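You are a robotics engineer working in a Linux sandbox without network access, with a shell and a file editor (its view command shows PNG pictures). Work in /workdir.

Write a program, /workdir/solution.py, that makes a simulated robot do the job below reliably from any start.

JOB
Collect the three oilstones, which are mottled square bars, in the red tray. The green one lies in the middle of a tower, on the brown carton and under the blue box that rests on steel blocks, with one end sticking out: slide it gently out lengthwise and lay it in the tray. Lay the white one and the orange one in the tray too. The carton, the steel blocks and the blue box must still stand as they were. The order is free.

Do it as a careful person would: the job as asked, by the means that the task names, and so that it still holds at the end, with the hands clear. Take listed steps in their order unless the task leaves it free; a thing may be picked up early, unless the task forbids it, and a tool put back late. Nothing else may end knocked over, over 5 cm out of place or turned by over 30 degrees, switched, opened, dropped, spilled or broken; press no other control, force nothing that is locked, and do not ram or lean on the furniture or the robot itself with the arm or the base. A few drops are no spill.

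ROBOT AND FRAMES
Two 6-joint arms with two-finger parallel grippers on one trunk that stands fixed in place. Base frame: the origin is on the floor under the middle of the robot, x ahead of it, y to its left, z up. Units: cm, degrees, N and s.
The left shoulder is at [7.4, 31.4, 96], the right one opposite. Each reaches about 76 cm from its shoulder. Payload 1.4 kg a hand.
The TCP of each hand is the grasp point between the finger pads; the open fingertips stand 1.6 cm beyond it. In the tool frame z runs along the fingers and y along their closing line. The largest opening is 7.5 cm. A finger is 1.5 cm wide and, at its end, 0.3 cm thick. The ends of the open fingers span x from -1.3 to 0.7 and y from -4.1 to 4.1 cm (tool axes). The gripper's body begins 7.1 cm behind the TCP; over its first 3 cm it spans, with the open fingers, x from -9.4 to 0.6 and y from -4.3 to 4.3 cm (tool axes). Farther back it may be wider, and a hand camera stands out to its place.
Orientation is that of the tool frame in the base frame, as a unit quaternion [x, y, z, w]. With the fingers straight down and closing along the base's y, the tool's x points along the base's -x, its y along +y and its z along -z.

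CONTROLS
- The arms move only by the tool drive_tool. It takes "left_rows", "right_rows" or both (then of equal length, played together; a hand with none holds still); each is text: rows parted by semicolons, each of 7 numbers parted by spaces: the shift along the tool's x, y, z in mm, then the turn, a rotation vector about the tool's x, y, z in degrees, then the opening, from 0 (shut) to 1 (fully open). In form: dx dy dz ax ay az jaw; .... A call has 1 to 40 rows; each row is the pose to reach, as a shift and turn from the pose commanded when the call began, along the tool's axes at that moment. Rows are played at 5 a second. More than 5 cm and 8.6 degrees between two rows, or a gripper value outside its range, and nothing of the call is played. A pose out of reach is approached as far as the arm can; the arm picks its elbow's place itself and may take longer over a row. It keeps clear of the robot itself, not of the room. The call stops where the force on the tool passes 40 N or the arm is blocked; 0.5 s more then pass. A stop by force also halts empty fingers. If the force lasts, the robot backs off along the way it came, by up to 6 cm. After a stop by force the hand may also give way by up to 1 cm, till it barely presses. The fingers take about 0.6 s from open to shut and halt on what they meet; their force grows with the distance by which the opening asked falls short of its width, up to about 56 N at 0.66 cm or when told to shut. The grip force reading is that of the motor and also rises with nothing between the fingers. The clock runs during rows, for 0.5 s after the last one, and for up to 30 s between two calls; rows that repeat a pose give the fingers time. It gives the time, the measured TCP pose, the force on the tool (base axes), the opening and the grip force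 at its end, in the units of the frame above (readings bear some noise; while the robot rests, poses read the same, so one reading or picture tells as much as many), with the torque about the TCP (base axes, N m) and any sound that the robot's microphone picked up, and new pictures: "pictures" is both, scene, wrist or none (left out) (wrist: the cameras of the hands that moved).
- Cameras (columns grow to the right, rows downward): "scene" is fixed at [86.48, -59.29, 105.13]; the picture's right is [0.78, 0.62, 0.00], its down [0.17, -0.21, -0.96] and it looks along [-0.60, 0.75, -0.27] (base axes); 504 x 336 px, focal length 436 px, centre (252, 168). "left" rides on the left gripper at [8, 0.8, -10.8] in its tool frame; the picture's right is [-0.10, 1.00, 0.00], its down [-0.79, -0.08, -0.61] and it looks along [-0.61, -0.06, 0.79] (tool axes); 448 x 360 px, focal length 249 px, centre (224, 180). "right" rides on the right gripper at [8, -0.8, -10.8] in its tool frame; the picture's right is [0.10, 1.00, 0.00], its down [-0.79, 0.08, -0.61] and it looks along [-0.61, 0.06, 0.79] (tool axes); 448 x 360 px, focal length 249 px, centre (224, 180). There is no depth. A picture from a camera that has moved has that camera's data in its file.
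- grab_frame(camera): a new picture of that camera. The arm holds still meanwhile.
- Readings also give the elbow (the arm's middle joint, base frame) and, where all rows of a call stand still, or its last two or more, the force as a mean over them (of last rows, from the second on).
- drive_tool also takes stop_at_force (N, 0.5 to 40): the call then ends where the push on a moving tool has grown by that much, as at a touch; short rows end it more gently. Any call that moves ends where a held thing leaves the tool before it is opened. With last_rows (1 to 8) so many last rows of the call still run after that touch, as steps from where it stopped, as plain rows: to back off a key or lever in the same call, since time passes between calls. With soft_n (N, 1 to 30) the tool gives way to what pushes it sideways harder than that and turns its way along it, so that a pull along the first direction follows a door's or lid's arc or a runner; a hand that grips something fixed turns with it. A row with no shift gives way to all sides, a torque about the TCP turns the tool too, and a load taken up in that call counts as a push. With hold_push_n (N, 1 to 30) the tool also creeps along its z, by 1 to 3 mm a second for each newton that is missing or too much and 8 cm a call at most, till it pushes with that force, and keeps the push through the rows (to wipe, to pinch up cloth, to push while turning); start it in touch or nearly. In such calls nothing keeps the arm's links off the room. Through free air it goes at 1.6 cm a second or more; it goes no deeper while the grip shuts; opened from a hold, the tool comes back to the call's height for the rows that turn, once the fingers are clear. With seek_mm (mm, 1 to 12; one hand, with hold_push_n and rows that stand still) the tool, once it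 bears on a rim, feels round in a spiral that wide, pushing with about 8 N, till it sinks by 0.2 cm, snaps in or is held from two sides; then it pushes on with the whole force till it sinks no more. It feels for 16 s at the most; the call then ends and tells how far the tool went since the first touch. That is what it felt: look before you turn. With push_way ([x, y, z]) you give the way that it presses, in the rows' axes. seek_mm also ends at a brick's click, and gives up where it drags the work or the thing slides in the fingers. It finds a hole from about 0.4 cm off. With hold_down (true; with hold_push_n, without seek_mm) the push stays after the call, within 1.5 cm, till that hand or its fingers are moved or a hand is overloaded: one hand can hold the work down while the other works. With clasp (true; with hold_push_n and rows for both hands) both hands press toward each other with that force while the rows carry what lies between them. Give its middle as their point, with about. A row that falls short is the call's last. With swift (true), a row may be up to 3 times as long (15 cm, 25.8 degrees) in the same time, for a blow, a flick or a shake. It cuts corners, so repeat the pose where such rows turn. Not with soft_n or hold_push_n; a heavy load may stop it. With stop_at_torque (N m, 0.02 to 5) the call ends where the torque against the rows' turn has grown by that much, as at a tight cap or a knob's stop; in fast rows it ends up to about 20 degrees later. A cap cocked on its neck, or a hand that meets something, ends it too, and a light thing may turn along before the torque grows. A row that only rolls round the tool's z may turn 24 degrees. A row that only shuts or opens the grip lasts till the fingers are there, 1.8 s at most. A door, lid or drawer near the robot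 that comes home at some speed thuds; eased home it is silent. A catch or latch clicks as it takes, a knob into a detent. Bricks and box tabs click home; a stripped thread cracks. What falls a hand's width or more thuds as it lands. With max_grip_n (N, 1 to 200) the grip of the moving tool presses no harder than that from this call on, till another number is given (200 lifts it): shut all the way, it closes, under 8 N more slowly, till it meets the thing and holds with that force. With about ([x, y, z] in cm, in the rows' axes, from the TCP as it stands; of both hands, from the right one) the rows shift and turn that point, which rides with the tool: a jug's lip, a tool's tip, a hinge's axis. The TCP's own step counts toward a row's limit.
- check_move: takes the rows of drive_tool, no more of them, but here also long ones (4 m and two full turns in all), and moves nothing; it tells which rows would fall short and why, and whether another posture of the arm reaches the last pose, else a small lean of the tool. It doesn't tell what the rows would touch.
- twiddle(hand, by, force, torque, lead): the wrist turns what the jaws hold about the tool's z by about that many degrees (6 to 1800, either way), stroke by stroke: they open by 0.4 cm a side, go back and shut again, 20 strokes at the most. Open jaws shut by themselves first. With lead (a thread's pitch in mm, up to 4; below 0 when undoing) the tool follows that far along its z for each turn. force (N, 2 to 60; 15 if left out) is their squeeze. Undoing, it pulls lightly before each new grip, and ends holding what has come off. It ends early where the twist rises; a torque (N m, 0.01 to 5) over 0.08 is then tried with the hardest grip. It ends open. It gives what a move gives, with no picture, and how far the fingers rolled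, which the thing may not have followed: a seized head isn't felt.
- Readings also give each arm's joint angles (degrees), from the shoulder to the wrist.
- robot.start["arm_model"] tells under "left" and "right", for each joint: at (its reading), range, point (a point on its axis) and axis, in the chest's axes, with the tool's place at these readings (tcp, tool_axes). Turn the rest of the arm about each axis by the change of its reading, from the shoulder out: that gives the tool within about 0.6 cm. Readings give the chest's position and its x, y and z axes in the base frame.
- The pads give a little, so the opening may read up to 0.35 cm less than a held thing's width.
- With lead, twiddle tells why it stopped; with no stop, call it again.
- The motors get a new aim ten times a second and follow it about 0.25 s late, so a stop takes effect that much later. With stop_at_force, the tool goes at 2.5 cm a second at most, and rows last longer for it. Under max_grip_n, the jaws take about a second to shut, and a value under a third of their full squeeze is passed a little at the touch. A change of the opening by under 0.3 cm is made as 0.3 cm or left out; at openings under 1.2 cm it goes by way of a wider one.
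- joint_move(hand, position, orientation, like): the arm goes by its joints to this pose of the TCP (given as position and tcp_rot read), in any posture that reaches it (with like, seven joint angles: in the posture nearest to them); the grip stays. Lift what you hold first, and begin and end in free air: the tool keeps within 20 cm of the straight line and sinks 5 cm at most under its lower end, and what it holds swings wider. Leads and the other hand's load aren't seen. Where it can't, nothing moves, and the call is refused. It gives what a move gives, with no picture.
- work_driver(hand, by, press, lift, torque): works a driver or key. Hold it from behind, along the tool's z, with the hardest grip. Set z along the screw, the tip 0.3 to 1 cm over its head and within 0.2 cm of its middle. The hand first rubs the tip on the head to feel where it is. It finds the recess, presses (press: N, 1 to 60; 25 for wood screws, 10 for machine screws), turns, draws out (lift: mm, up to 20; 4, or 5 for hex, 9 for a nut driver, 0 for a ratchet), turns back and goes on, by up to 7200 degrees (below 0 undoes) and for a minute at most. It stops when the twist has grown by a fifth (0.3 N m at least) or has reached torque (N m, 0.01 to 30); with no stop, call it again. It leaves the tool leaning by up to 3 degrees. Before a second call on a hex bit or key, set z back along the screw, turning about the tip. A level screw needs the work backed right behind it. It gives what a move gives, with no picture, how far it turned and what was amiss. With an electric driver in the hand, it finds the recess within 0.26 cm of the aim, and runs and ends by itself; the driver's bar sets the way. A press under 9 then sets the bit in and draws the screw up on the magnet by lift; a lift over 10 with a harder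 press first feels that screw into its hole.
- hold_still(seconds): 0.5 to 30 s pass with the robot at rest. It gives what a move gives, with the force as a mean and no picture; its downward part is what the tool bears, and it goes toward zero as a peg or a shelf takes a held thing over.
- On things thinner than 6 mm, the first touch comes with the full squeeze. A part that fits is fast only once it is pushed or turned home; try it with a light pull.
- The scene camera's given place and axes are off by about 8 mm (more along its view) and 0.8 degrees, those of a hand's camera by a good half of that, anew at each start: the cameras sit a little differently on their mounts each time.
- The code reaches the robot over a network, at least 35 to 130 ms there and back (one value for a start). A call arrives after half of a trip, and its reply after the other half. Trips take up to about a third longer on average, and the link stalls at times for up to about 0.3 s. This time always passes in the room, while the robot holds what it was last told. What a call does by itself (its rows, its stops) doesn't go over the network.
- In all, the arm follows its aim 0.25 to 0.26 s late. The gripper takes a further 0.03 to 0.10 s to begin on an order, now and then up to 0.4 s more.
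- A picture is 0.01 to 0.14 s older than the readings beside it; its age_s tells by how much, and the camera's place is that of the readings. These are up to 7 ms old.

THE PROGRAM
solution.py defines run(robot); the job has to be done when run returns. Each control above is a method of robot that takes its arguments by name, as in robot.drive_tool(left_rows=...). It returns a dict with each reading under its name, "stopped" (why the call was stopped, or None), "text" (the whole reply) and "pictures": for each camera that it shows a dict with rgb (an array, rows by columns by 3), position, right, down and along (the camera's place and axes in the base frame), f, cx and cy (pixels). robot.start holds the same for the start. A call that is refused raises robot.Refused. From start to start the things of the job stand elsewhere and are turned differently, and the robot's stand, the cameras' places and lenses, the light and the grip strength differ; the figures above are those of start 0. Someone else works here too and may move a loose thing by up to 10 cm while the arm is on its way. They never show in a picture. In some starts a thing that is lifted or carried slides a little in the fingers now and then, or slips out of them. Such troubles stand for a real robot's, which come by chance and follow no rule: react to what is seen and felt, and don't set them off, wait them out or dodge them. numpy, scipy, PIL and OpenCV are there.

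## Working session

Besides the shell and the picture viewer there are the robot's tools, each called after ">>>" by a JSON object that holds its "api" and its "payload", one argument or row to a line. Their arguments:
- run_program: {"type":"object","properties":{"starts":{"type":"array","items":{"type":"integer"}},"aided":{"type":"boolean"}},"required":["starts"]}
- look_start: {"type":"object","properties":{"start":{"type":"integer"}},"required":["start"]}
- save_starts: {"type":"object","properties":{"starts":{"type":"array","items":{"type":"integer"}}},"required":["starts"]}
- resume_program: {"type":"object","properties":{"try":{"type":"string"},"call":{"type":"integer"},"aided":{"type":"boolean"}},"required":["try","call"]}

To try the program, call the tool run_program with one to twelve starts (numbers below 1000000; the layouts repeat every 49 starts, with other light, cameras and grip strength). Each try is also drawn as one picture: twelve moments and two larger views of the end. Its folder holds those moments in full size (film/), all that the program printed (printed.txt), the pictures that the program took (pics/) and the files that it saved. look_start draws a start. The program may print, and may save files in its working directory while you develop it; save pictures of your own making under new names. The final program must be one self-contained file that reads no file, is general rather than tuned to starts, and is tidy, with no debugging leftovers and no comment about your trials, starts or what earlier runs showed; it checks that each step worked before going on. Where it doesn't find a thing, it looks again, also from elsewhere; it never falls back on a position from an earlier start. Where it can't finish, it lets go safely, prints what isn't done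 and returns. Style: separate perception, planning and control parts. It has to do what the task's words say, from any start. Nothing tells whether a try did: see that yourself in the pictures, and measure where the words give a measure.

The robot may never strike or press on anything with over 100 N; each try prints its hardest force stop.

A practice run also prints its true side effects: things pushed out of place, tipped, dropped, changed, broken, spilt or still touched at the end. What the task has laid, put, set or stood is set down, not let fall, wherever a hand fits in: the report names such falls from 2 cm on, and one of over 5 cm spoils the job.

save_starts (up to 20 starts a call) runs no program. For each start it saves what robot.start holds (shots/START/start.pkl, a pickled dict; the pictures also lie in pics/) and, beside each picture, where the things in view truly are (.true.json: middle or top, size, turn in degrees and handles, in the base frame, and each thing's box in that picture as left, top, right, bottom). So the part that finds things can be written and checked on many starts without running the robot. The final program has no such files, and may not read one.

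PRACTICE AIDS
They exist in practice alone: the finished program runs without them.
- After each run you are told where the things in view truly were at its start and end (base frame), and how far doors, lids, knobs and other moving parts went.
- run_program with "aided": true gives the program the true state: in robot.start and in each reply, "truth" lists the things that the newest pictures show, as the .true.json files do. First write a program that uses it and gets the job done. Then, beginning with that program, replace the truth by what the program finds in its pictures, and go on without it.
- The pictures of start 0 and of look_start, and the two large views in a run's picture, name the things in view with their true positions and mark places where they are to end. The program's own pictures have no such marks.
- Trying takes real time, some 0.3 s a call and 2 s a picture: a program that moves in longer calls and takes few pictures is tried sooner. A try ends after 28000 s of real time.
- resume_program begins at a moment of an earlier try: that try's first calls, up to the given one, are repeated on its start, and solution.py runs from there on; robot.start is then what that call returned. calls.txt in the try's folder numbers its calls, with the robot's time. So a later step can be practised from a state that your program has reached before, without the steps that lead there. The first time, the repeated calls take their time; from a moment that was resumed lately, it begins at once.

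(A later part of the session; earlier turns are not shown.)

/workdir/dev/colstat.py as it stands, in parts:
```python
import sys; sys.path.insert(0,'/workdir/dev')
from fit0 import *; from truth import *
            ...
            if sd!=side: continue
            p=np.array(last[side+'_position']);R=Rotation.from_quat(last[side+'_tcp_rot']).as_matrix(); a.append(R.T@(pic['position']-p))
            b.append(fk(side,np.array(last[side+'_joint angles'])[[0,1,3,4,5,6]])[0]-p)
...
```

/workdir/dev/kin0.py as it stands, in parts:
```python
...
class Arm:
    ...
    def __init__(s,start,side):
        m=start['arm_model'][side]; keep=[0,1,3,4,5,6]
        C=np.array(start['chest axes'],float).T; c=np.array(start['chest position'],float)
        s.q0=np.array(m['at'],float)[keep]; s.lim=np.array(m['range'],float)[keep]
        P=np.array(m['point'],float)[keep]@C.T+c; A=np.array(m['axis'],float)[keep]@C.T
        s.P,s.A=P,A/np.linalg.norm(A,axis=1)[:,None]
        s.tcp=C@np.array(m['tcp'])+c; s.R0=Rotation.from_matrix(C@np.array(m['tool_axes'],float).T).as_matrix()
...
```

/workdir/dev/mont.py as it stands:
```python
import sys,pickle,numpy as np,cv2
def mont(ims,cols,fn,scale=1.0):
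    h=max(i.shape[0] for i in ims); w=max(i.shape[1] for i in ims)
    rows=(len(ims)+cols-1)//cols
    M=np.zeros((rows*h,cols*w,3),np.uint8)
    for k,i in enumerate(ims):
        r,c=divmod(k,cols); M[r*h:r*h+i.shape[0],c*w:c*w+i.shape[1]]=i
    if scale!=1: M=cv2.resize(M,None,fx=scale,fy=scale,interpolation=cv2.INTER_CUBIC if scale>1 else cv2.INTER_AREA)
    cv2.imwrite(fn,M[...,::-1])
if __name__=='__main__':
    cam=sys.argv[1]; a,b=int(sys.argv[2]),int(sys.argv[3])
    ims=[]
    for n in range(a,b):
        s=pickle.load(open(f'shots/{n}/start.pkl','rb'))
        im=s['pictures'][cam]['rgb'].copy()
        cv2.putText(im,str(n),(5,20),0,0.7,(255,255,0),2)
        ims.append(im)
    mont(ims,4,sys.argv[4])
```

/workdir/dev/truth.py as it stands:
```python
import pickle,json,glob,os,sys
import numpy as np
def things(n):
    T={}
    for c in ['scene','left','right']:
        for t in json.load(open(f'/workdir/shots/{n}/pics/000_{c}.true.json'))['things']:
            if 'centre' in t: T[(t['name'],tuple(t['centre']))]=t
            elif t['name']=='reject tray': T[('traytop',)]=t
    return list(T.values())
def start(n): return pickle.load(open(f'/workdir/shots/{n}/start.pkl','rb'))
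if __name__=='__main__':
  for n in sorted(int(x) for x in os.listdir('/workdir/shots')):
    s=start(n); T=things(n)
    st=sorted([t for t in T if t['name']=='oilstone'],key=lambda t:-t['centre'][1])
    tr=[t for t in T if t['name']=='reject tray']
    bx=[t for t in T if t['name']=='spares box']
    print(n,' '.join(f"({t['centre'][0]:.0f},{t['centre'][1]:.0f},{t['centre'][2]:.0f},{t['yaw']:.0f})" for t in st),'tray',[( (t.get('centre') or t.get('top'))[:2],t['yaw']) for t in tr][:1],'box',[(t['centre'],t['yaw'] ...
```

```bash
cd /workdir; mkdir -p src; cat > src/a_geometry.py <<'E'
"""Collects three oilstones in a tray; the green one is slid out of its tower.

Perception fits box models to the edges in the pictures and calibrates the arms
on the way. Planning picks grasps, places and paths that are in reach and clear.
Control moves the hands and checks each step. Lengths are in cm and angles in
degrees; a pose is a 4 x 4 matrix, in the base frame unless said otherwise.
"""
import itertools

import cv2
import numpy as np
from scipy.spatial.transform import Rotation

# ==============================================================================
# Geometry
# ==============================================================================

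X, Y, UP = np.eye(3)
SIDES = ("left", "right")
CORNERS = np.array(list(itertools.product((-1.0, 1.0), repeat=3)))


def unit(vector):
    return vector / (np.linalg.norm(vector, axis=-1, keepdims=True) + 1e-12)


def grid(*axes):
    """Every combination of the given values, one in each row."""
    return np.stack(np.meshgrid(*axes, indexing="ij"), -1).reshape(-1, len(axes)).astype(float)


def make_pose(shift=(0, 0, 0), turn=(0, 0, 0)):
    """The pose (or poses) with a shift and a rotation vector."""
    shift, turn = np.broadcast_arrays(np.asarray(shift, float), np.radians(turn))
    angle = np.linalg.norm(turn, axis=-1)[..., None, None]
    cross = np.cross(np.eye(3), unit(turn)[..., None, :])
    pose = np.zeros(shift.shape[:-1] + (4, 4))
    pose[..., :3, :3] = np.eye(3) + np.sin(angle) * cross + (1 - np.cos(angle)) * cross @ cross
    pose[..., :3, 3] = shift
    pose[..., 3, 3] = 1
    return pose


def spin(axis, angle):
    return make_pose(turn=np.multiply.outer(angle, axis))


def axes_pose(position, *axes):
    pose = make_pose(position)
    pose[:3, :3] = Rotation.from_matrix(np.column_stack(axes)).as_matrix()
    return pose


def origin(pose):
    return pose[..., :3, 3]


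def heading(pose):
    return np.degrees(np.arctan2(pose[..., 1, 0], pose[..., 0, 0]))


def invert(pose):
    return np.linalg.inv(pose)


def carry(pose, points):
    """Points given in a frame (or in many), seen from outside."""
    return points @ np.swapaxes(pose[..., :3, :3], -1, -2) + origin(pose)[..., None, :]


def nudge(pose, shift=(0, 0, 0), turn=(0, 0, 0)):
    """The pose shifted, and turned about its own origin, in the outer axes."""
    return make_pose(origin(pose) + shift, turn) @ make_pose(-origin(pose)) @ pose


def gap(start, end):
    """The shift and turn that nudge one pose into another, as six numbers."""
    turn = Rotation.from_matrix(end[..., :3, :3] @ np.swapaxes(start[..., :3, :3], -1, -2))
    return np.concatenate([origin(end) - origin(start), turn.as_rotvec(degrees=True)], -1)


def box_distance(local, half):
    """Signed distance from a box of points that are given in its frame."""
    over = np.abs(local) - half
    return np.linalg.norm(np.maximum(over, 0), axis=-1) + np.minimum(over.max(-1), 0)


def box_hides(eye, points, half):
    """Whether a box lies between the eye and the points, all in its frame."""
    rays = points - eye
    rays = np.where(np.abs(rays) < 1e-9, 1e-9, rays)
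    first, second = (-half - eye) / rays, (half - eye) / rays
    enter, leave = np.minimum(first, second).max(-1), np.maximum(first, second).min(-1)
    return (enter < leave) & (enter < 1) & (leave > 0)


class Arm:
    """Kinematics of one arm in closed form, for one pose or many."""

    SHOULDER, UPPER, FORE, LINK, HAND, TCP_OFFSET = 2.0, 26.4, 25.22, 7.4, 16.63, 4.4
    FORE_BEND = 13.76

    def __init__(self, side, start):
        model = start["arm_model"][side]
        self.limits = np.array(model["range"], float)[[0, 1, 3, 4, 5, 6]]
        self.base = np.array(start["chest position"]) + np.array(model["point"][0]) * [1, 1, 0]
        self.sense = model["axis"][0][2]

    def chain(self, joints):
        """The tool's pose, the elbow's place and the pose of the wrist link."""
        first, shoulder, elbow, pitch, swing, roll = np.moveaxis(joints, -1, 0)
        upper = (make_pose(self.base) @ spin(UP, self.sense * first)
                 @ make_pose(self.SHOULDER * X) @ spin(Y, shoulder - 90))
        fore = upper @ make_pose(self.UPPER * X) @ spin(Y, elbow - self.FORE_BEND)
        link = fore @ make_pose(self.FORE * X) @ spin(Y, pitch + self.FORE_BEND)
        tool = (link @ make_pose(self.LINK * X) @ spin(UP, self.sense * (90 - swing))
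                @ spin(X, self.sense * roll) @ make_pose([self.HAND, 0, -self.TCP_OFFSET], 90 * Y))
        return tool, origin(fore), link

    def forward(self, joints):
        return self.chain(joints)[0]

    def inverse(self, tool):
        """The joint angles for a pose, and the reach that is left over."""
        across, along = tool[..., :3, 0], tool[..., :3, 2]
        wrist = origin(tool) - self.HAND * along - self.TCP_OFFSET * across - self.base
        bearing = np.arctan2(wrist[..., 1], wrist[..., 0])
        cos, sin = np.cos(bearing), np.sin(bearing)
        pitch = np.arctan2(-along[..., 2], along[..., 0] * cos + along[..., 1] * sin)
        swing = np.arcsin(np.clip(along[..., 1] * cos - along[..., 0] * sin, -1, 1))
        out = np.hypot(wrist[..., 0], wrist[..., 1]) - self.SHOULDER - self.LINK * np.cos(pitch)
        rise = wrist[..., 2] + self.LINK * np.sin(pitch)
        span = np.clip(np.hypot(out, rise), 2, self.UPPER + self.FORE - 1e-6)
        excess = self.UPPER ** 2 - self.FORE ** 2
        upper = np.arctan2(rise, out) + np.arccos((span ** 2 + excess) / (2 * self.UPPER * span))
        fore = np.arctan2(rise, out) - np.arccos((span ** 2 - excess) / (2 * self.FORE * span))
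        level = np.stack([-np.sin(pitch) * cos, -np.sin(pitch) * sin, -np.cos(pitch)], -1)
        roll = np.arctan2((across * np.cross(along, level)).sum(-1), (across * level).sum(-1))
        joints = np.degrees(np.stack([self.sense * bearing, -upper, upper - fore, pitch + fore,
                                      -self.sense * swing, self.sense * roll], -1))
        joints += [0, 90, self.FORE_BEND, -self.FORE_BEND, 90, 0]
        return joints, self.UPPER + self.FORE - np.hypot(out, rise)

    def slack(self, tool):
        """How far a pose lies inside the reach and the joint ranges (cm; 4 degrees count as 1)."""
        joints, reach = self.inverse(tool)
        inside = np.minimum(joints - self.limits[:, 0], self.limits[:, 1] - joints).min(-1)
        return np.minimum(reach, inside / 4)


E
cat > src/b_perception.py <<'E'
# ==============================================================================
# Perception
# ==============================================================================

BENCH_Z = 71.0
WORKSPACE = np.array([[27.0, -52.0], [88.0, 56.0]])
TRAY_WALL, TRAY_FLOOR = 0.8, 0.5
SIZES = {"stone": (12, 2.5, 2.5), "tray": (20, 16, 2.4), "carton": (16, 14, 10),
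         "box": (16, 11, 6), "steel": (6, 5, 4)}
STONE_LENGTH, STONE_WIDTH = SIZES["stone"][:2]
STONES = ("white", "orange", "green")
FULL_OPENING = 7.5

# How the tower is built: name, kind, place above the carton's foot, and turn. Its x axis
# runs along the green stone, from the free end inward. Each part is then fitted by itself.
TOWER = (("carton", "carton", (0, 0, 5), 5), ("box", "box", (2, 4.5, 17), 0),
         ("near steel", "steel", (2, 4.5, 12), 0), ("far steel", "steel", (2, -4.5, 12), 0),
         ("green", "stone", (-4.1, -0.5, 11.25), 0))
TOWER_HEADING = 90.0

# Outline of a finger as its camera sees it, in tool axes; y counts from the pad outward.
FINGER_OUTLINE = np.array([[-4.43, 0.11, -2.7], [-0.77, -0.06, 1.55], [0.51, -0.02, 1.74],
                           [0.63, 0.18, 1.46], [0.63, 0.65, -1.13], [0.65, 2.13, -4.72]])
MOUNTS = {side: axes_pose([8, 0.8 * sign, -10.8], [-0.0975 * sign, 0.9952, 0],
                          [-0.787, -0.077 * sign, -0.612], [-0.6092, -0.0597 * sign, 0.7908])
          for side, sign in zip(SIDES, (1, -1))}

# Spreads (three shifts and three turns, or six joints) of what is not known exactly.
JOINT_SPREAD = (0.7, 1.0, 1.4, 2.2, 2.2, 2.2)
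MOUNT_SPREAD = (0.5, 0.35, 0.6, 0.6, 0.6, 0.6)
WOBBLE_SPREAD = np.array([0.15, 0.15, 0.15, 0.35, 0.35, 0.35])
SCENE_SPREAD = (0.8, 0.8, 0.8, 0.7, 0.7, 0.7)
MOVED_SPREAD = np.array([6.0, 6.0, 0.0, 0.0, 0.0, 40.0])
TUMBLED_SPREAD = np.array([6.0, 6.0, 1.0, 8.0, 8.0, 40.0])
SLIPPED_SPREAD = np.array([1.0, 0.05, 0.5, 1.0, 12.0, 1.0])


def soft_step(value):
    return 0.5 + 0.5 * np.tanh(value)


def sample(image, pixels, outside=0.0):
    flat = pixels.reshape(-1, pixels.shape[-2], 2).astype(np.float32)
    values = [cv2.remap(image, flat[k:k + 30000], None, cv2.INTER_LINEAR, borderValue=outside)
              for k in range(0, len(flat), 30000)]
    return np.concatenate(values).reshape(pixels.shape[:-1] + image.shape[2:])


class Picture:
    """One picture with its lens, and maps of how much each pixel looks like each kind of thing."""

    def __init__(self, camera, data):
        self.camera = camera
        self.focal = data["f"]
        self.centre = np.array([data["cx"], data["cy"]]) - 0.5
        self.colour = np.log(cv2.GaussianBlur(data["rgb"].astype(np.float32), (0, 0), 0.7) + 8)
        self.light = self.colour.mean(2)
        self.red = self.colour[..., 0] - self.colour[..., 1]
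        self.yellow = self.colour[..., 1] - self.colour[..., 2]
        self.maps = {
            "tray": soft_step((self.red - 0.7 * np.maximum(self.yellow, 0) - 0.16) / 0.12),
            "box": soft_step((-self.red - self.yellow - 0.25) / 0.15),
            "carton": soft_step((np.minimum(self.red, self.yellow - 0.06) - 0.16) / 0.08)}
        self.clear = np.zeros_like(self.light)
        self.clear[2:-2, 2:-2] = 1

    def project(self, local):
        """Pixels of points that are given in the camera's frame."""
        depth = local[..., 2:]
        return np.where(depth > 1, local[..., :2] / np.maximum(depth, 1) * self.focal + self.centre, -99)

    def cover(self, mask, local, margin):
        """Strikes the convex shape of some points out of a mask."""
        local = np.c_[local[:, :2], np.maximum(local[:, 2], 1.01)]
        hull = cv2.convexHull(np.round(self.project(local)).astype(np.int32))
        cv2.fillConvexPoly(mask, hull, 0)
        cv2.polylines(mask, [hull], True, 0, 2 * margin + 1)

    def mottle(self, distance):
        """How blotchy the picture is at the scale that a stone's pattern has at this distance."""
        scale = self.focal / distance
        smooth = cv2.GaussianBlur(self.light, (0, 0), max(0.5, 0.12 * scale))
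        slope = np.hypot(*np.gradient(smooth)) * max(scale, 6)
        blotchy = (slope ** 2 / (slope ** 2 + 0.3 ** 2) * (1 - self.maps["tray"])).astype(np.float32)
        return cv2.GaussianBlur(blotchy, (0, 0), max(0.5, 0.12 * scale))


class Thing:
    """A box in the room. Its pose is in the tool's frame while a hand holds it."""

    def __init__(self, name, kind):
        self.name, self.kind = name, kind
        self.half = np.array(SIZES[kind]) / 2
        self.anchor = np.eye(4)
        self.holder = None
        self.known = False

    def edge_points(self, eye, focal):
        """Points on the edges that face the eye: places, directions, edge numbers, on the outline."""
        step = np.clip(box_distance(eye, self.half) * 5 / focal, 0.2, 1.5)
        facing = np.where(np.abs(eye) > self.half, np.sign(eye), 0)
        rows = []
        for number, (axis, a, b) in enumerate(itertools.product(range(3), (-1, 1), (-1, 1))):
            i, j = (axis + 1) % 3, (axis + 2) % 3
            faces = int(facing[i] == a) + int(facing[j] == b)
            if faces == 1 or (faces == 2 and self.kind not in ("tray", "steel")):
                reach = self.half[axis] - 0.3
                row = np.zeros((max(2, int(2 * reach / step)), 8))
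                row[:, axis] = np.linspace(-reach, reach, len(row))
                row[:, [i, j, 3 + axis, 6, 7]] = a * self.half[i], b * self.half[j], 1, number, faces
                rows.append(row)
        rows = np.vstack(rows) if rows else np.zeros((0, 8))
        return rows[:, :3], rows[:, 3:6], rows[:, 6].astype(int), rows[:, 7] == 1

    def probes(self):
        """Points that must look like the thing, and points round it that must not."""
        def ring(margin, heights, count):
            x, y = self.half[:2] + margin
            long = grid(np.linspace(-x, x, count), (-y, y), heights)
            short = grid((-x, x), np.linspace(-y, y, max(3, round(count * y / x)))[1:-1], heights)
            return np.vstack([long, short])

        top = self.half[2]
        if self.kind == "stone":
            return ring(-0.6, (0.5 - top, top - 0.5), 8), ring(0.9, (-top, top + 0.3), 7)
        return ring(-0.5, (0.6 - top, top - 0.4), 7), ring(1.3, (-top, top + 0.5), 7)


class Fit:
    """What aligning some things with one picture gave: a state, its evidence and its quality."""

    def __init__(self, state, weight, pull, match, seen):
        self.state, self.weight, self.pull = state, weight, pull
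        self.match, self.seen = match, seen
        self.contrast = 0.0


class World:
    """A Kalman filter over the places of the things and the errors of arms and cameras."""

    def __init__(self, start):
        self.arms = {side: Arm(side, start) for side in SIDES}
        scene = start["pictures"]["scene"]
        self.scene_pose = axes_pose(scene["position"], scene["right"], scene["down"], scene["along"])
        self.things = {name: Thing(name, kind) for name, kind, *_ in
                       TOWER + (("tray", "tray"), ("white", "stone"), ("orange", "stone"))}
        self.tower = [name for name, *_ in TOWER]
        spreads = {"scene": SCENE_SPREAD, **{name: np.zeros(6) for name in self.things}}
        for side in SIDES:
            spreads.update({(side, "joints"): JOINT_SPREAD, (side, "mount"): MOUNT_SPREAD,
                            (side, "wobble"): WOBBLE_SPREAD})
        self.slots = {key: slice(6 * k, 6 * k + 6) for k, key in enumerate(spreads)}
        self.state = np.zeros(6 * len(spreads))
        self.cov = np.diag(np.concatenate(list(spreads.values())) ** 2)
        self.joints, self.opening = {}, {}
        self.mount_known = dict.fromkeys(SIDES, False)
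        self.read(start)
        self._build_tower()
        for name, thing in self.things.items():
            if name not in self.tower:
                thing.anchor = make_pose([0, 0, BENCH_Z + thing.half[2]])
            for other in self.things:
                self.cov[self.slots[name].start + 2, self.slots[other].start + 2] += 0.3 ** 2

    def _build_tower(self):
        foot = make_pose(BENCH_Z * UP, TOWER_HEADING * UP)
        common = np.zeros((len(self.state), 3))
        for name, _, place, turn in TOWER:
            anchor = self.things[name].anchor = foot @ make_pose(place, turn * UP)
            slot = self.slots[name]
            common[slot.start:slot.start + 2, :2] = 100 * np.eye(2)
            common[slot, 2] = 4 * np.r_[np.cross(np.radians(UP), origin(anchor)), UP]
            self.cov[slot, slot] = np.diag(np.array([0.15, 0.15, 0.03, 0, 0, 0.5]) ** 2)
        self.cov += common @ common.T

    # ---- what is believed

    def read(self, reply):
        """Takes in the readings; the small posture-bound error of a hand fades as it moves."""
        for side, arm in self.arms.items():
            joints = arm.inverse(read_pose(reply, side))[0]
            travel = np.abs(joints - self.joints.get(side, joints)).max()
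            if travel > 0.5 or side not in self.joints:
                slot, keep = self.slots[side, "wobble"], np.exp(-travel / 40)
                self.state[slot] *= keep
                self.cov[slot] *= keep
                self.cov[:, slot] *= keep
                self.cov[slot, slot] += np.diag(WOBBLE_SPREAD ** 2) * (1 - keep ** 2)
            self.joints[side], self.opening[side] = joints, reply[side + "_grip_width"]

    def _part(self, key, state):
        return (self.state if state is None else state)[self.slots[key]]

    def tool(self, side, state=None):
        """Where a hand truly is."""
        pose = self.arms[side].forward(self.joints[side] + self._part((side, "joints"), state))
        return nudge(pose, *np.split(self._part((side, "wobble"), state), 2))

    def joint_errors(self, side):
        return self._part((side, "joints"), None)

    def camera(self, name, state=None):
        if name == "scene":
            return nudge(self.scene_pose, *np.split(self._part(name, state), 2))
        mount = nudge(MOUNTS[name], *np.split(self._part((name, "mount"), state), 2))
        return self.tool(name, state) @ mount

    def pose(self, name, state=None):
        thing, (shift, turn) = self.things[name], np.split(self._part(name, state), 2)
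        if thing.holder:
            return self.tool(thing.holder, state) @ thing.anchor @ make_pose(shift, turn)
        return nudge(nudge(thing.anchor, turn=turn * UP), shift, turn * (1 - UP))

    def put(self, name, pose, spread, holder=None):
        """Starts afresh with a thing, at a pose in the room or fixed to a hand."""
        thing, slot = self.things[name], self.slots[name]
        thing.anchor = invert(self.tool(holder)) @ pose if holder else pose
        thing.holder, thing.known = holder, True
        self.state[slot] = self.cov[slot] = self.cov[:, slot] = 0
        self.cov[slot, slot] = np.diag(np.square(spread))
        if name in self.tower:
            self.tower.remove(name)

    # ---- fitting models to a picture

    def _frame(self, picture, name, state):
        """The pose of a thing, or of the camera's own fingers, in the camera's frame."""
        pose = self.tool(picture.camera, state) if name == "fingers" else self.pose(name, state)
        return invert(self.camera(picture.camera, state)) @ pose

    def _frame_slopes(self, picture, name, state):
        """How that frame shifts and turns with each number of the state."""
        keys = ["scene"] if picture.camera == "scene" else [
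            (picture.camera, part) for part in ("joints", "mount", "wobble")]
        columns = np.concatenate([np.r_[self.slots[key]] for key in keys + [name] if key in self.slots])
        steps = np.eye(len(state))[columns] * 1e-3
        slopes = np.zeros((6, len(state)))
        moved = np.array([self._frame(picture, name, state + step) for step in steps])
        slopes[:, columns] = gap(self._frame(picture, name, state), moved).T / 1e-3
        slopes[3:] = np.radians(slopes[3:])
        return slopes

    def _model_points(self, picture, name, state):
        """The edge points of a thing that the camera can see, and the share that they make up."""
        frame = self._frame(picture, name, state)
        if name == "fingers":
            points, ways, edges, outward = finger_points(self.opening[picture.camera])
            return (points, ways, edges, np.ones(len(points), bool), outward), 1.0
        points, ways, edges, outline = self.things[name].edge_points(origin(invert(frame)), picture.focal)
        if not len(points):
            return (points, ways, edges, outline, points), 0.0
        local = carry(frame, points)
        keep = sample(picture.clear, picture.project(local)) > 0.99
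        for other in self.things.values():
            beside = other.known or (other.name in self.tower and name in self.tower)
            if beside and other.name != name and other.kind != "tray":
                back = invert(self._frame(picture, other.name, state))
                keep &= ~box_hides(origin(back), carry(back, local), other.half - 0.05)
        return tuple(part[keep] for part in (points, ways, edges, outline, points)), keep.mean()

    def _measure(self, picture, name, frame, model, blur):
        """Looks across each model edge for an edge in the picture: slopes, offsets, confidence."""
        points, ways, _, outline, outward = model
        local, rotation = carry(frame, points), frame[:3, :3]
        pixels = picture.project(local)
        normals = unit(picture.project(local + 1e-3 * ways @ rotation.T) - pixels)[:, ::-1] * [1, -1]
        away = picture.project(local + 1e-3 * outward @ rotation.T) - pixels
        normals *= np.where((normals * away).sum(1) < 0, -1, 1)[:, None]
        span = np.arange(-3 * blur - 3, 3 * blur + 3.1, 0.5)
        line = pixels[:, None] + span[:, None] * normals[:, None]
        colour = sample(picture.colour, line, outside=(4.5, 4.5, 4.5))
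        change = colour[:, 5:-3] - colour[:, 3:-5]
        kind = self.things[name].kind if name in self.things else name
        strength = np.linalg.norm(change, axis=2)
        if kind == "stone":
            around = 0.5 * (colour[:, 8:] - colour[:, 6:-2] + colour[:, 2:-6] - colour[:, :-8])
            strength = np.minimum(strength, 1.5 * np.linalg.norm(change - around, axis=2))
        strength = strength ** 2 / (strength ** 2 + (0.1 if kind == "stone" else 0.15) ** 2)
        if kind in picture.maps:
            alike = sample(picture.maps[kind], line)
            fall = np.clip(1.5 * (alike[:, :-8] - alike[:, 8:]), 0, 1)
            within = np.minimum(alike[:, :-8], alike[:, 8:]) * (blur < 2)
            strength *= np.where(outline[:, None], fall, within)
        elif kind in ("fingers", "steel"):
            strength *= change.sum(2) > 0
        if kind != "fingers":
            strength *= sample(picture.clear, line[:, 4:-4]) > 0.99
        span, sharp = span[4:-4], np.linalg.norm(change, axis=2)
        nearness = np.exp(-0.5 * (span / blur) ** 2)
        votes = strength * sharp / (sharp.max(1, keepdims=True) + 1e-6) * strength * nearness
        offsets = (votes * span).sum(1) / (votes.sum(1) + 1e-9)
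        confidence = (strength * nearness).max(1)
        gradient = np.c_[normals, -(normals * local[:, :2]).sum(1) / local[:, 2]]
        gradient *= picture.focal / np.maximum(local[:, 2:], 1)
        slopes = np.c_[gradient, np.cross(local - origin(frame), gradient)]
        return slopes, offsets, confidence

    def _align(self, picture, names, state, cov, blurs):
        """Pulls the models of some things onto the picture's edges, from coarse to fine."""
        frame_slopes = {name: self._frame_slopes(picture, name, state) for name in names}
        for step, blur in enumerate(blurs):
            if step % 3 == 0:
                models = {name: self._model_points(picture, name, state) for name in names}
            weight, pull = np.zeros_like(cov), np.zeros_like(state)
            hits = total = 0.0
            for name, (model, _) in models.items():
                if not len(model[0]):
                    continue
                frame = self._frame(picture, name, state)
                slopes, offsets, confidence = self._measure(picture, name, frame, model, blur)
                trust = confidence ** 2 / (1 + (offsets / blur) ** 2) / blur ** 2
                table = np.c_[slopes, offsets]
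                by_edge = (model[2] == np.unique(model[2])[:, None]) * 1.0
                sums = by_edge @ (table * trust[:, None])
                bias = 0.3 + 0.03 * picture.focal / np.linalg.norm(origin(frame))
                normal = (table.T @ (table * trust[:, None])
                          - sums.T @ (sums / (by_edge @ trust + bias ** -2)[:, None]))
                weight += frame_slopes[name].T @ normal[:6, :6] @ frame_slopes[name]
                pull += frame_slopes[name].T @ normal[:6, 6]
                share = model[3] / np.sqrt(by_edge.sum(1) @ by_edge)
                hits, total = hits + share @ confidence, total + share.sum()
            pull += weight @ (state - self.state)
            state = self.state + posterior(cov, weight) @ pull
        seen = max(share for _, share in models.values())
        return Fit(state, weight, pull, hits / max(total, 1e-9), seen)

    def _loosened(self, names, spread=MOVED_SPREAD):
        """The covariance, given that these things may have been moved or may have slipped."""
        cov = self.cov.copy()
        for name in names:
            if name not in self.tower:
                slot = self.slots[name]
                cov[slot, slot] += np.diag((SLIPPED_SPREAD if self.things[name].holder else spread) ** 2)
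        return cov

    def _contrast(self, picture, name, frames, likeness, clear):
        """For each trial frame: how much more the thing's inside looks like it than its surround."""
        thing = self.things[name]
        inside, around = thing.probes()
        pixels = picture.project(carry(frames, np.vstack([inside, around])))
        weights, values = sample(clear, pixels), sample(likeness, pixels)
        count = len(inside)
        weights[:, count:] *= ~box_hides(origin(invert(frames))[:, None], around, thing.half + 0.4)
        means = [((weights * values)[:, part].sum(1) + 0.4 * doubt) / (weights[:, part].sum(1) + doubt)
                 for part, doubt in ((slice(count), 0.15 * count), (slice(count, None), 2.0))]
        return np.where(weights[:, :count].mean(1) > 0.3, means[0] - means[1], 0)

    def _scorer(self, picture, names, distance):
        """A function that rates trial changes (six numbers each) of some things' poses."""
        clear = picture.clear.copy()
        keyed = [name for name in names if self.things[name].kind in picture.maps]
        for other in self.things.values():
            if not keyed and other.known and other.name not in names and other.kind != "tray":
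                corners = carry(self._frame(picture, other.name, None), CORNERS * other.half)
                if corners[:, 2].max() > 1 and other.holder in (None, picture.camera):
                    picture.cover(clear, corners, 1)
        maps = ({name: picture.maps[self.things[name].kind] for name in keyed}
                or {names[0]: picture.mottle(distance)})
        view = invert(self.camera(picture.camera))

        def score(changes):
            total = 0
            for name, likeness in maps.items():
                pose = self.pose(name)
                poses = (pose @ make_pose(changes[:, :3], changes[:, 3:]) if self.things[name].holder
                         else nudge(pose, changes[:, :3], changes[:, 3:]))
                total = total + self._contrast(picture, name, view @ poses, likeness, clear)
            return total / len(maps)

        return score

    def _trials(self, names, radius, tumbled):
        """Coarse trial changes for a search, and the size of their steps."""
        thing, pose = self.things[names[0]], self.pose(names[0])
        if thing.holder:
            grip = origin(invert(pose) @ self.tool(thing.holder))
            moves = grid(np.arange(-3, 3.1, 1), (0,), np.arange(-1, 1.1, 0.5), (0,),
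                         np.arange(-48, 49, 6), (0,))
            moves[:, :3] += grip - carry(make_pose(turn=moves[:, 3:]), grip[None])[:, 0]
            return moves, np.array([0.5, 0, 0.25, 0, 3, 0])
        step = 1.3 if thing.kind == "stone" else 2.0
        low, high = WORKSPACE - origin(pose)[:2]
        if thing.known:
            low, high = np.maximum(low, -radius), np.minimum(high, radius)
        turns = (0,) if thing.name in self.tower else np.arange(-90, 90, 15)
        heights = (0, 1.5) if tumbled else (0,)
        moves = grid(np.arange(low[0], high[0], step), np.arange(low[1], high[1], step),
                     heights, (0,), (0,), turns)
        return moves, np.array([step / 2, step / 2, 0.2, 0, 0, 7 * (len(turns) > 1)])

    def _search(self, picture, names, radius, tumbled):
        """Finds some things that move as one in a picture; gives the best fit, or None."""
        thing, eye = self.things[names[0]], origin(self.camera(picture.camera))
        middle = origin(self.pose(thing.name)) if thing.known else np.r_[WORKSPACE.mean(0), BENCH_Z]
        distance = np.linalg.norm(middle - eye)
        score = self._scorer(picture, names, distance)
        moves, steps = self._trials(names, radius, tumbled)
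        rough = score(moves)
        starts, random = [np.zeros(6)] if thing.known else [], np.random.default_rng(0)
        for _ in range(4 if thing.kind == "stone" else 2):
            if rough.max() < 0.08:
                break
            best = moves[rough.argmax()]
            apart = np.abs(moves - best)
            apart[:, 5] = np.minimum(apart[:, 5], 180 - apart[:, 5])
            rough[(apart <= 4.1 * steps).all(1)] = 0
            for scale in (1, 0.6, 0.35):
                near = best + random.normal(size=(120, 6)) * steps * scale
                best = near[np.argsort(score(near))[-8:]].mean(0)
            starts.append(best)
        cov = self._loosened(names, TUMBLED_SPREAD if tumbled else MOVED_SPREAD)
        coarse = np.clip(0.35 * picture.focal / distance, 1.5, 4) * (1 if thing.kind == "stone" else 1.5)
        fits = []
        for move in starts:
            state = self.state.copy()
            for name in names:
                state[self.slots[name]] += move
            fit = self._align(picture, names, state, cov, np.geomspace(coarse, 1, 7).tolist() + [1, 1])
            if fit.seen > 0.25:
                fit.contrast = self._rate(picture, names, fit.state, distance)
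                fits.append(fit)
        return max(fits, key=lambda fit: fit.match + fit.contrast, default=None)

    def _rate(self, picture, names, state, distance):
        kept, self.state = self.state, state
        contrast = self._scorer(picture, names, distance)(np.zeros((1, 6)))[0]
        self.state = kept
        return contrast

    def _absorb(self, cov, weight, pull):
        self.cov = posterior(cov, weight)
        self.state = self.state + self.cov @ pull

    def _fit_fingers(self, picture):
        """Calibrates where a hand camera sits, from the outline of the open fingers."""
        slot = self.slots[picture.camera, "mount"]
        known = self.mount_known[picture.camera]
        fits = []
        for shift in [np.zeros(3)] if known else 0.5 * np.vstack([np.zeros(3), CORNERS]):
            state = self.state.copy()
            state[slot][:3] += shift
            blurs = (1.5, 1, 1) if known else (8, 6, 4, 3, 2, 1.5, 1, 1)
            fits.append(self._align(picture, ["fingers"], state, self.cov, blurs))
        best = max(fits, key=lambda fit: fit.match)
        if best.match > 0.6:
            self._absorb(self.cov, best.weight, best.pull)
            self.mount_known[picture.camera] = True

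    def _cover_hands(self, picture):
        """Marks what the grippers hide."""
        for side in SIDES:
            frame = invert(self.camera(picture.camera)) @ self.tool(side)
            margin = 3 if self.mount_known[side] or side != picture.camera else 12
            for shape in gripper_shapes(self.opening[side]):
                local = carry(frame, shape)
                if side == picture.camera or local[:, 2].min() > 1:
                    picture.cover(picture.clear, local, margin)

    def in_view(self, picture, name):
        """The share of a known thing's edges that a picture should show."""
        return self._model_points(picture, name, self.state)[1]

    def observe(self, picture, sought=(), radius=13.0, tumbled=False):
        """Updates the belief from a picture; gives the names of the things that it confirms.

        Known things are looked for round their places, unknown sought ones everywhere."""
        if picture.camera != "scene" and self.opening[picture.camera] > 4:
            self._fit_fingers(picture)
        self._cover_hands(picture)
        found = []
        for names in (self.tower, ["tray"], *([name] for name in STONES if name not in self.tower)):
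            thing = self.things[names[0]]
            wanted = any(name in sought for name in names)
            if thing.holder not in (None, picture.camera):
                continue
            if not wanted and not (thing.known and max(self.in_view(picture, n) for n in names) > 0.3):
                continue
            fit = self._search(picture, names, radius if wanted else 4.0, tumbled and wanted)
            if fit is None or not convincing(fit, thing.kind):
                continue
            loose = self._loosened(names, TUMBLED_SPREAD if tumbled and wanted else MOVED_SPREAD)
            surprise = fit.pull @ (posterior(loose, fit.weight) - posterior(self.cov, fit.weight)) @ fit.pull
            self._absorb(loose if surprise > 14 or not thing.known else self.cov, fit.weight, fit.pull)
            for name in names:
                self.things[name].known = True
            found += names
        return found


def convincing(fit, kind):
    if kind == "stone":
        return fit.match > 0.3 and fit.contrast > 0.15 and fit.match + fit.contrast > 0.65
    return fit.match > 0.3


def posterior(cov, weight):
    result = np.linalg.solve(np.eye(len(cov)) + cov @ weight, cov)
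    return (result + result.T) / 2


def read_pose(reply, side):
    turn = Rotation.from_quat(reply[side + "_tcp_rot"]).as_rotvec(degrees=True)
    return make_pose(reply[side + "_position"], turn)


def finger_points(opening):
    """Points on both fingers' outlines: places, directions, edge numbers, outward directions."""
    parts = []
    for sign in (1, -1):
        corners = (FINGER_OUTLINE + opening / 2 * Y) * [1, sign, 1]
        middle = np.array([0.3, sign * (opening / 2 + 0.2), -1.5])
        for a, b, count in zip(corners, corners[1:], (14, 4, 1, 10, 14)):
            points = a + (b - a) * (np.arange(count)[:, None] + 0.5) / count
            parts.append((points, np.tile(b - a, (count, 1)), np.full(count, len(parts)), points - middle))
    return [np.concatenate(part) for part in zip(*parts)]


def gripper_shapes(opening):
    """Convex shapes, in tool axes, that together cover a gripper."""
    finger = np.vstack([FINGER_OUTLINE, [[0.65, 2.2, -6.2], [0.65, 0, -6.2], [-9, 0, -6], [-9, 2.2, -6]]])
    body = grid((-9.4, 0.8), (-2.2 - max(opening / 2, 2), 2.2 + max(opening / 2, 2)), (-5.7, -9.5))
    return [(finger + opening / 2 * Y) * [1, sign, 1] for sign in (1, -1)] + [body]


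E
cat > dev/pt.py <<'E'
import sys,time,pickle; sys.path.insert(0,'/workdir/dev')
exec(open('/workdir/src/a_geometry.py').read()+open('/workdir/src/b_perception.py').read())
from truth import things as truth_things,start
from mont import mont
np.set_printoptions(precision=2,suppress=True,linewidth=190)
def draw(w,pic,rgb,text='',S=1):
    im=cv2.resize(rgb,None,fx=S,fy=S,interpolation=cv2.INTER_CUBIC) if S!=1 else rgb.copy()
    for n,t in w.things.items():
        if not t.known: continue
        m,_=w._model_points(pic,n,w.state)
        if len(m[0]):
            for p in pic.project(carry(w._frame(pic,n,None),m[0])): cv2.circle(im,(int((p[0]+.5)*S),int((p[1]+.5)*S)),0,(0,255,255),-1)
    cv2.putText(im,text,(3,14),0,0.45,(255,255,0),1); return im
def terr(w,name,T):
    P=w.pose(name); k={'stone':'oilstone','tray':'reject tray','box':'spares box','carton':'carton'}[w.things[name].kind]
    c=[(np.array(t.get('centre') or np.add(t['top'],[0,0,.7])),t['yaw']) for t in T if t['name']==k]
    if not c: return np.zeros(4)
    c,y=min(c,key=lambda a:np.linalg.norm(a[0]-origin(P)))
    return np.r_[origin(P)-c,(heading(P)-y+90)%180-90]
LOG=[]
_c=convincing
def convincing(fit,kind):
    r=_c(fit,kind); LOG.append('%s%s %.2f/%.2f/%.1f'%('' if r else '!',kind[:2],fit.match,fit.contrast,fit.seen)); return r
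E
cat > dev/t_scene.py <<'E'
exec(open('/workdir/dev/pt.py').read())
ims=[]
for n in range(int(sys.argv[1]),int(sys.argv[2])):
    s=start(n); w=World(s); t0=time.time(); LOG.clear()
    pic=Picture('scene',s['pictures']['scene']); f=w.observe(pic,sought=['carton','tray','white','orange'])
    T=truth_things(n); e={k:terr(w,k,T) for k in ('box','tray','white','orange') if w.things[k].known}
    bad=len(e)<4 or any(np.hypot(*v[:2])>5 or abs(v[3])>15 for v in e.values())
    print(n,'BAD' if bad else '   ','%.1fs'%(time.time()-t0),' '.join('%s %.1f/%.0f'%(k[0],np.hypot(*v[:2]),v[3]) for k,v in e.items()),'|',' '.join(LOG))
    if bad: ims.append(draw(w,pic,s['pictures']['scene']['rgb'],str(n)))
if ims: mont(ims[:9],3,'/workdir/dev/v.png')
E
export OMP_NUM_THREADS=1 OPENBLAS_NUM_THREADS=1; python3 dev/t_scene.py 0 20
```

```text
0 BAD 1.6s b 6.1/2 t 4.9/1 w 1.6/-76 | ca 0.75/0.55/1.0 tr 0.75/0.62/1.0 st 0.41/0.32/1.0 !st 0.47/0.04/1.0
1 BAD 1.6s b 6.6/2 t 5.1/2 w 9.8/2 o 6.1/4 | ca 0.76/0.54/1.0 tr 0.70/0.75/1.0 st 0.67/0.29/1.0 st 0.60/0.19/1.0
2 BAD 1.5s b 11.1/3 t 8.9/2 w 28.9/84 | ca 0.57/0.34/1.0 tr 0.58/0.54/1.0 st 0.33/0.59/1.0 !st 0.40/0.00/0.8
3 BAD 1.4s b 3.0/1 t 2.7/0 w 2.9/4 | ca 0.74/0.51/1.0 tr 0.68/0.63/1.0 st 0.55/0.36/1.0 !st 0.38/0.24/1.0
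4 BAD 1.5s b 2.2/1 t 2.1/0 | ca 0.66/0.42/1.0 tr 0.75/0.62/1.0 !st 0.38/0.25/0.8 !st 0.38/0.25/0.8
5 BAD 1.6s b 8.2/2 t 6.9/2 w 16.4/33 o 7.6/3 | ca 0.65/0.48/1.0 tr 0.62/0.64/1.0 st 0.43/0.30/1.0 st 0.73/0.36/1.0
6 BAD 1.4s b 3.9/1 t 3.2/0 | ca 0.69/0.41/1.0 tr 0.68/0.62/1.0 !st 0.39/0.08/1.0 !st 0.39/0.08/1.0
7 BAD 1.6s b 7.0/0 t 4.3/1 w 29.0/31 | ca 0.30/0.26/1.0 tr 0.67/0.69/1.0 st 0.49/0.30/1.0 !st 0.77/0.00/0.8
8 BAD 1.4s b 4.8/1 t 4.6/0 | ca 0.70/0.52/1.0 tr 0.80/0.64/1.0 !st 0.43/0.14/1.0 !st 0.43/0.14/1.0
9 BAD 1.4s b 8.4/3 t 6.3/2 w 7.9/4 | ca 0.71/0.49/1.0 tr 0.75/0.70/1.0 st 0.69/0.33/1.0 !st 0.29/0.22/1.0
10 BAD 1.4s b 12.7/2 t 12.2/-1 w 12.0/4 o 27.8/-36 | ca 0.64/0.35/1.0 tr 0.64/0.65/1.0 st 0.84/0.37/1.0 st 0.53/0.32/1.0
11 BAD 1.5s b 12.3/3 t 9.9/4 w 36.8/23 o 39.3/63 | ca 0.73/0.60/0.9 tr 0.76/0.65/1.0 st 0.50/0.16/1.0 st 0.50/0.29/0.9
12 BAD 1.4s b 10.1/3 t 8.3/4 w 16.0/-46 o 20.5/9 | ca 0.78/0.47/1.0 tr 0.76/0.76/1.0 st 0.39/0.31/1.0 st 0.56/0.26/1.0
13 BAD 1.3s b 13.8/4 t 10.9/4 w 6.4/-2 o 13.1/0 | ca 0.75/0.61/1.0 tr 0.80/0.78/1.0 st 0.70/0.54/1.0 st 0.44/0.23/1.0
14 BAD 1.4s b 9.9/3 t 8.2/3 w 24.5/14 o 18.4/12 | ca 0.71/0.57/1.0 tr 0.71/0.61/1.0 st 0.61/0.58/1.0 st 0.50/0.58/0.9
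15 BAD 1.3s b 6.3/2 t 5.0/2 w 18.2/13 | ca 0.70/0.51/1.0 tr 0.65/0.64/1.0 st 0.45/0.34/1.0 !st 0.54/0.03/0.9
16 BAD 1.5s b 5.5/1 t 4.8/1 w 5.5/17 | ca 0.70/0.50/1.0 tr 0.63/0.73/1.0 st 0.35/0.32/1.0 !st 0.29/0.22/1.0
17 BAD 1.7s b 11.8/2 t 9.3/4 w 31.6/-30 o 30.0/-29 | ca 0.70/0.47/1.0 tr 0.72/0.80/1.0 st 0.53/0.23/1.0 st 0.50/0.25/0.9
18 BAD 1.4s b 13.0/1 t 10.0/3 w 31.7/-51 o 14.5/36 | ca 0.41/0.35/1.0 tr 0.78/0.76/1.0 st 0.55/0.40/0.9 st 0.56/0.25/1.0
19 BAD 1.4s b 5.6/1 t 4.6/1 | ca 0.69/0.62/1.0 tr 0.71/0.78/1.0 !st 0.45/0.03/1.0 !st 0.45/0.03/1.0
```

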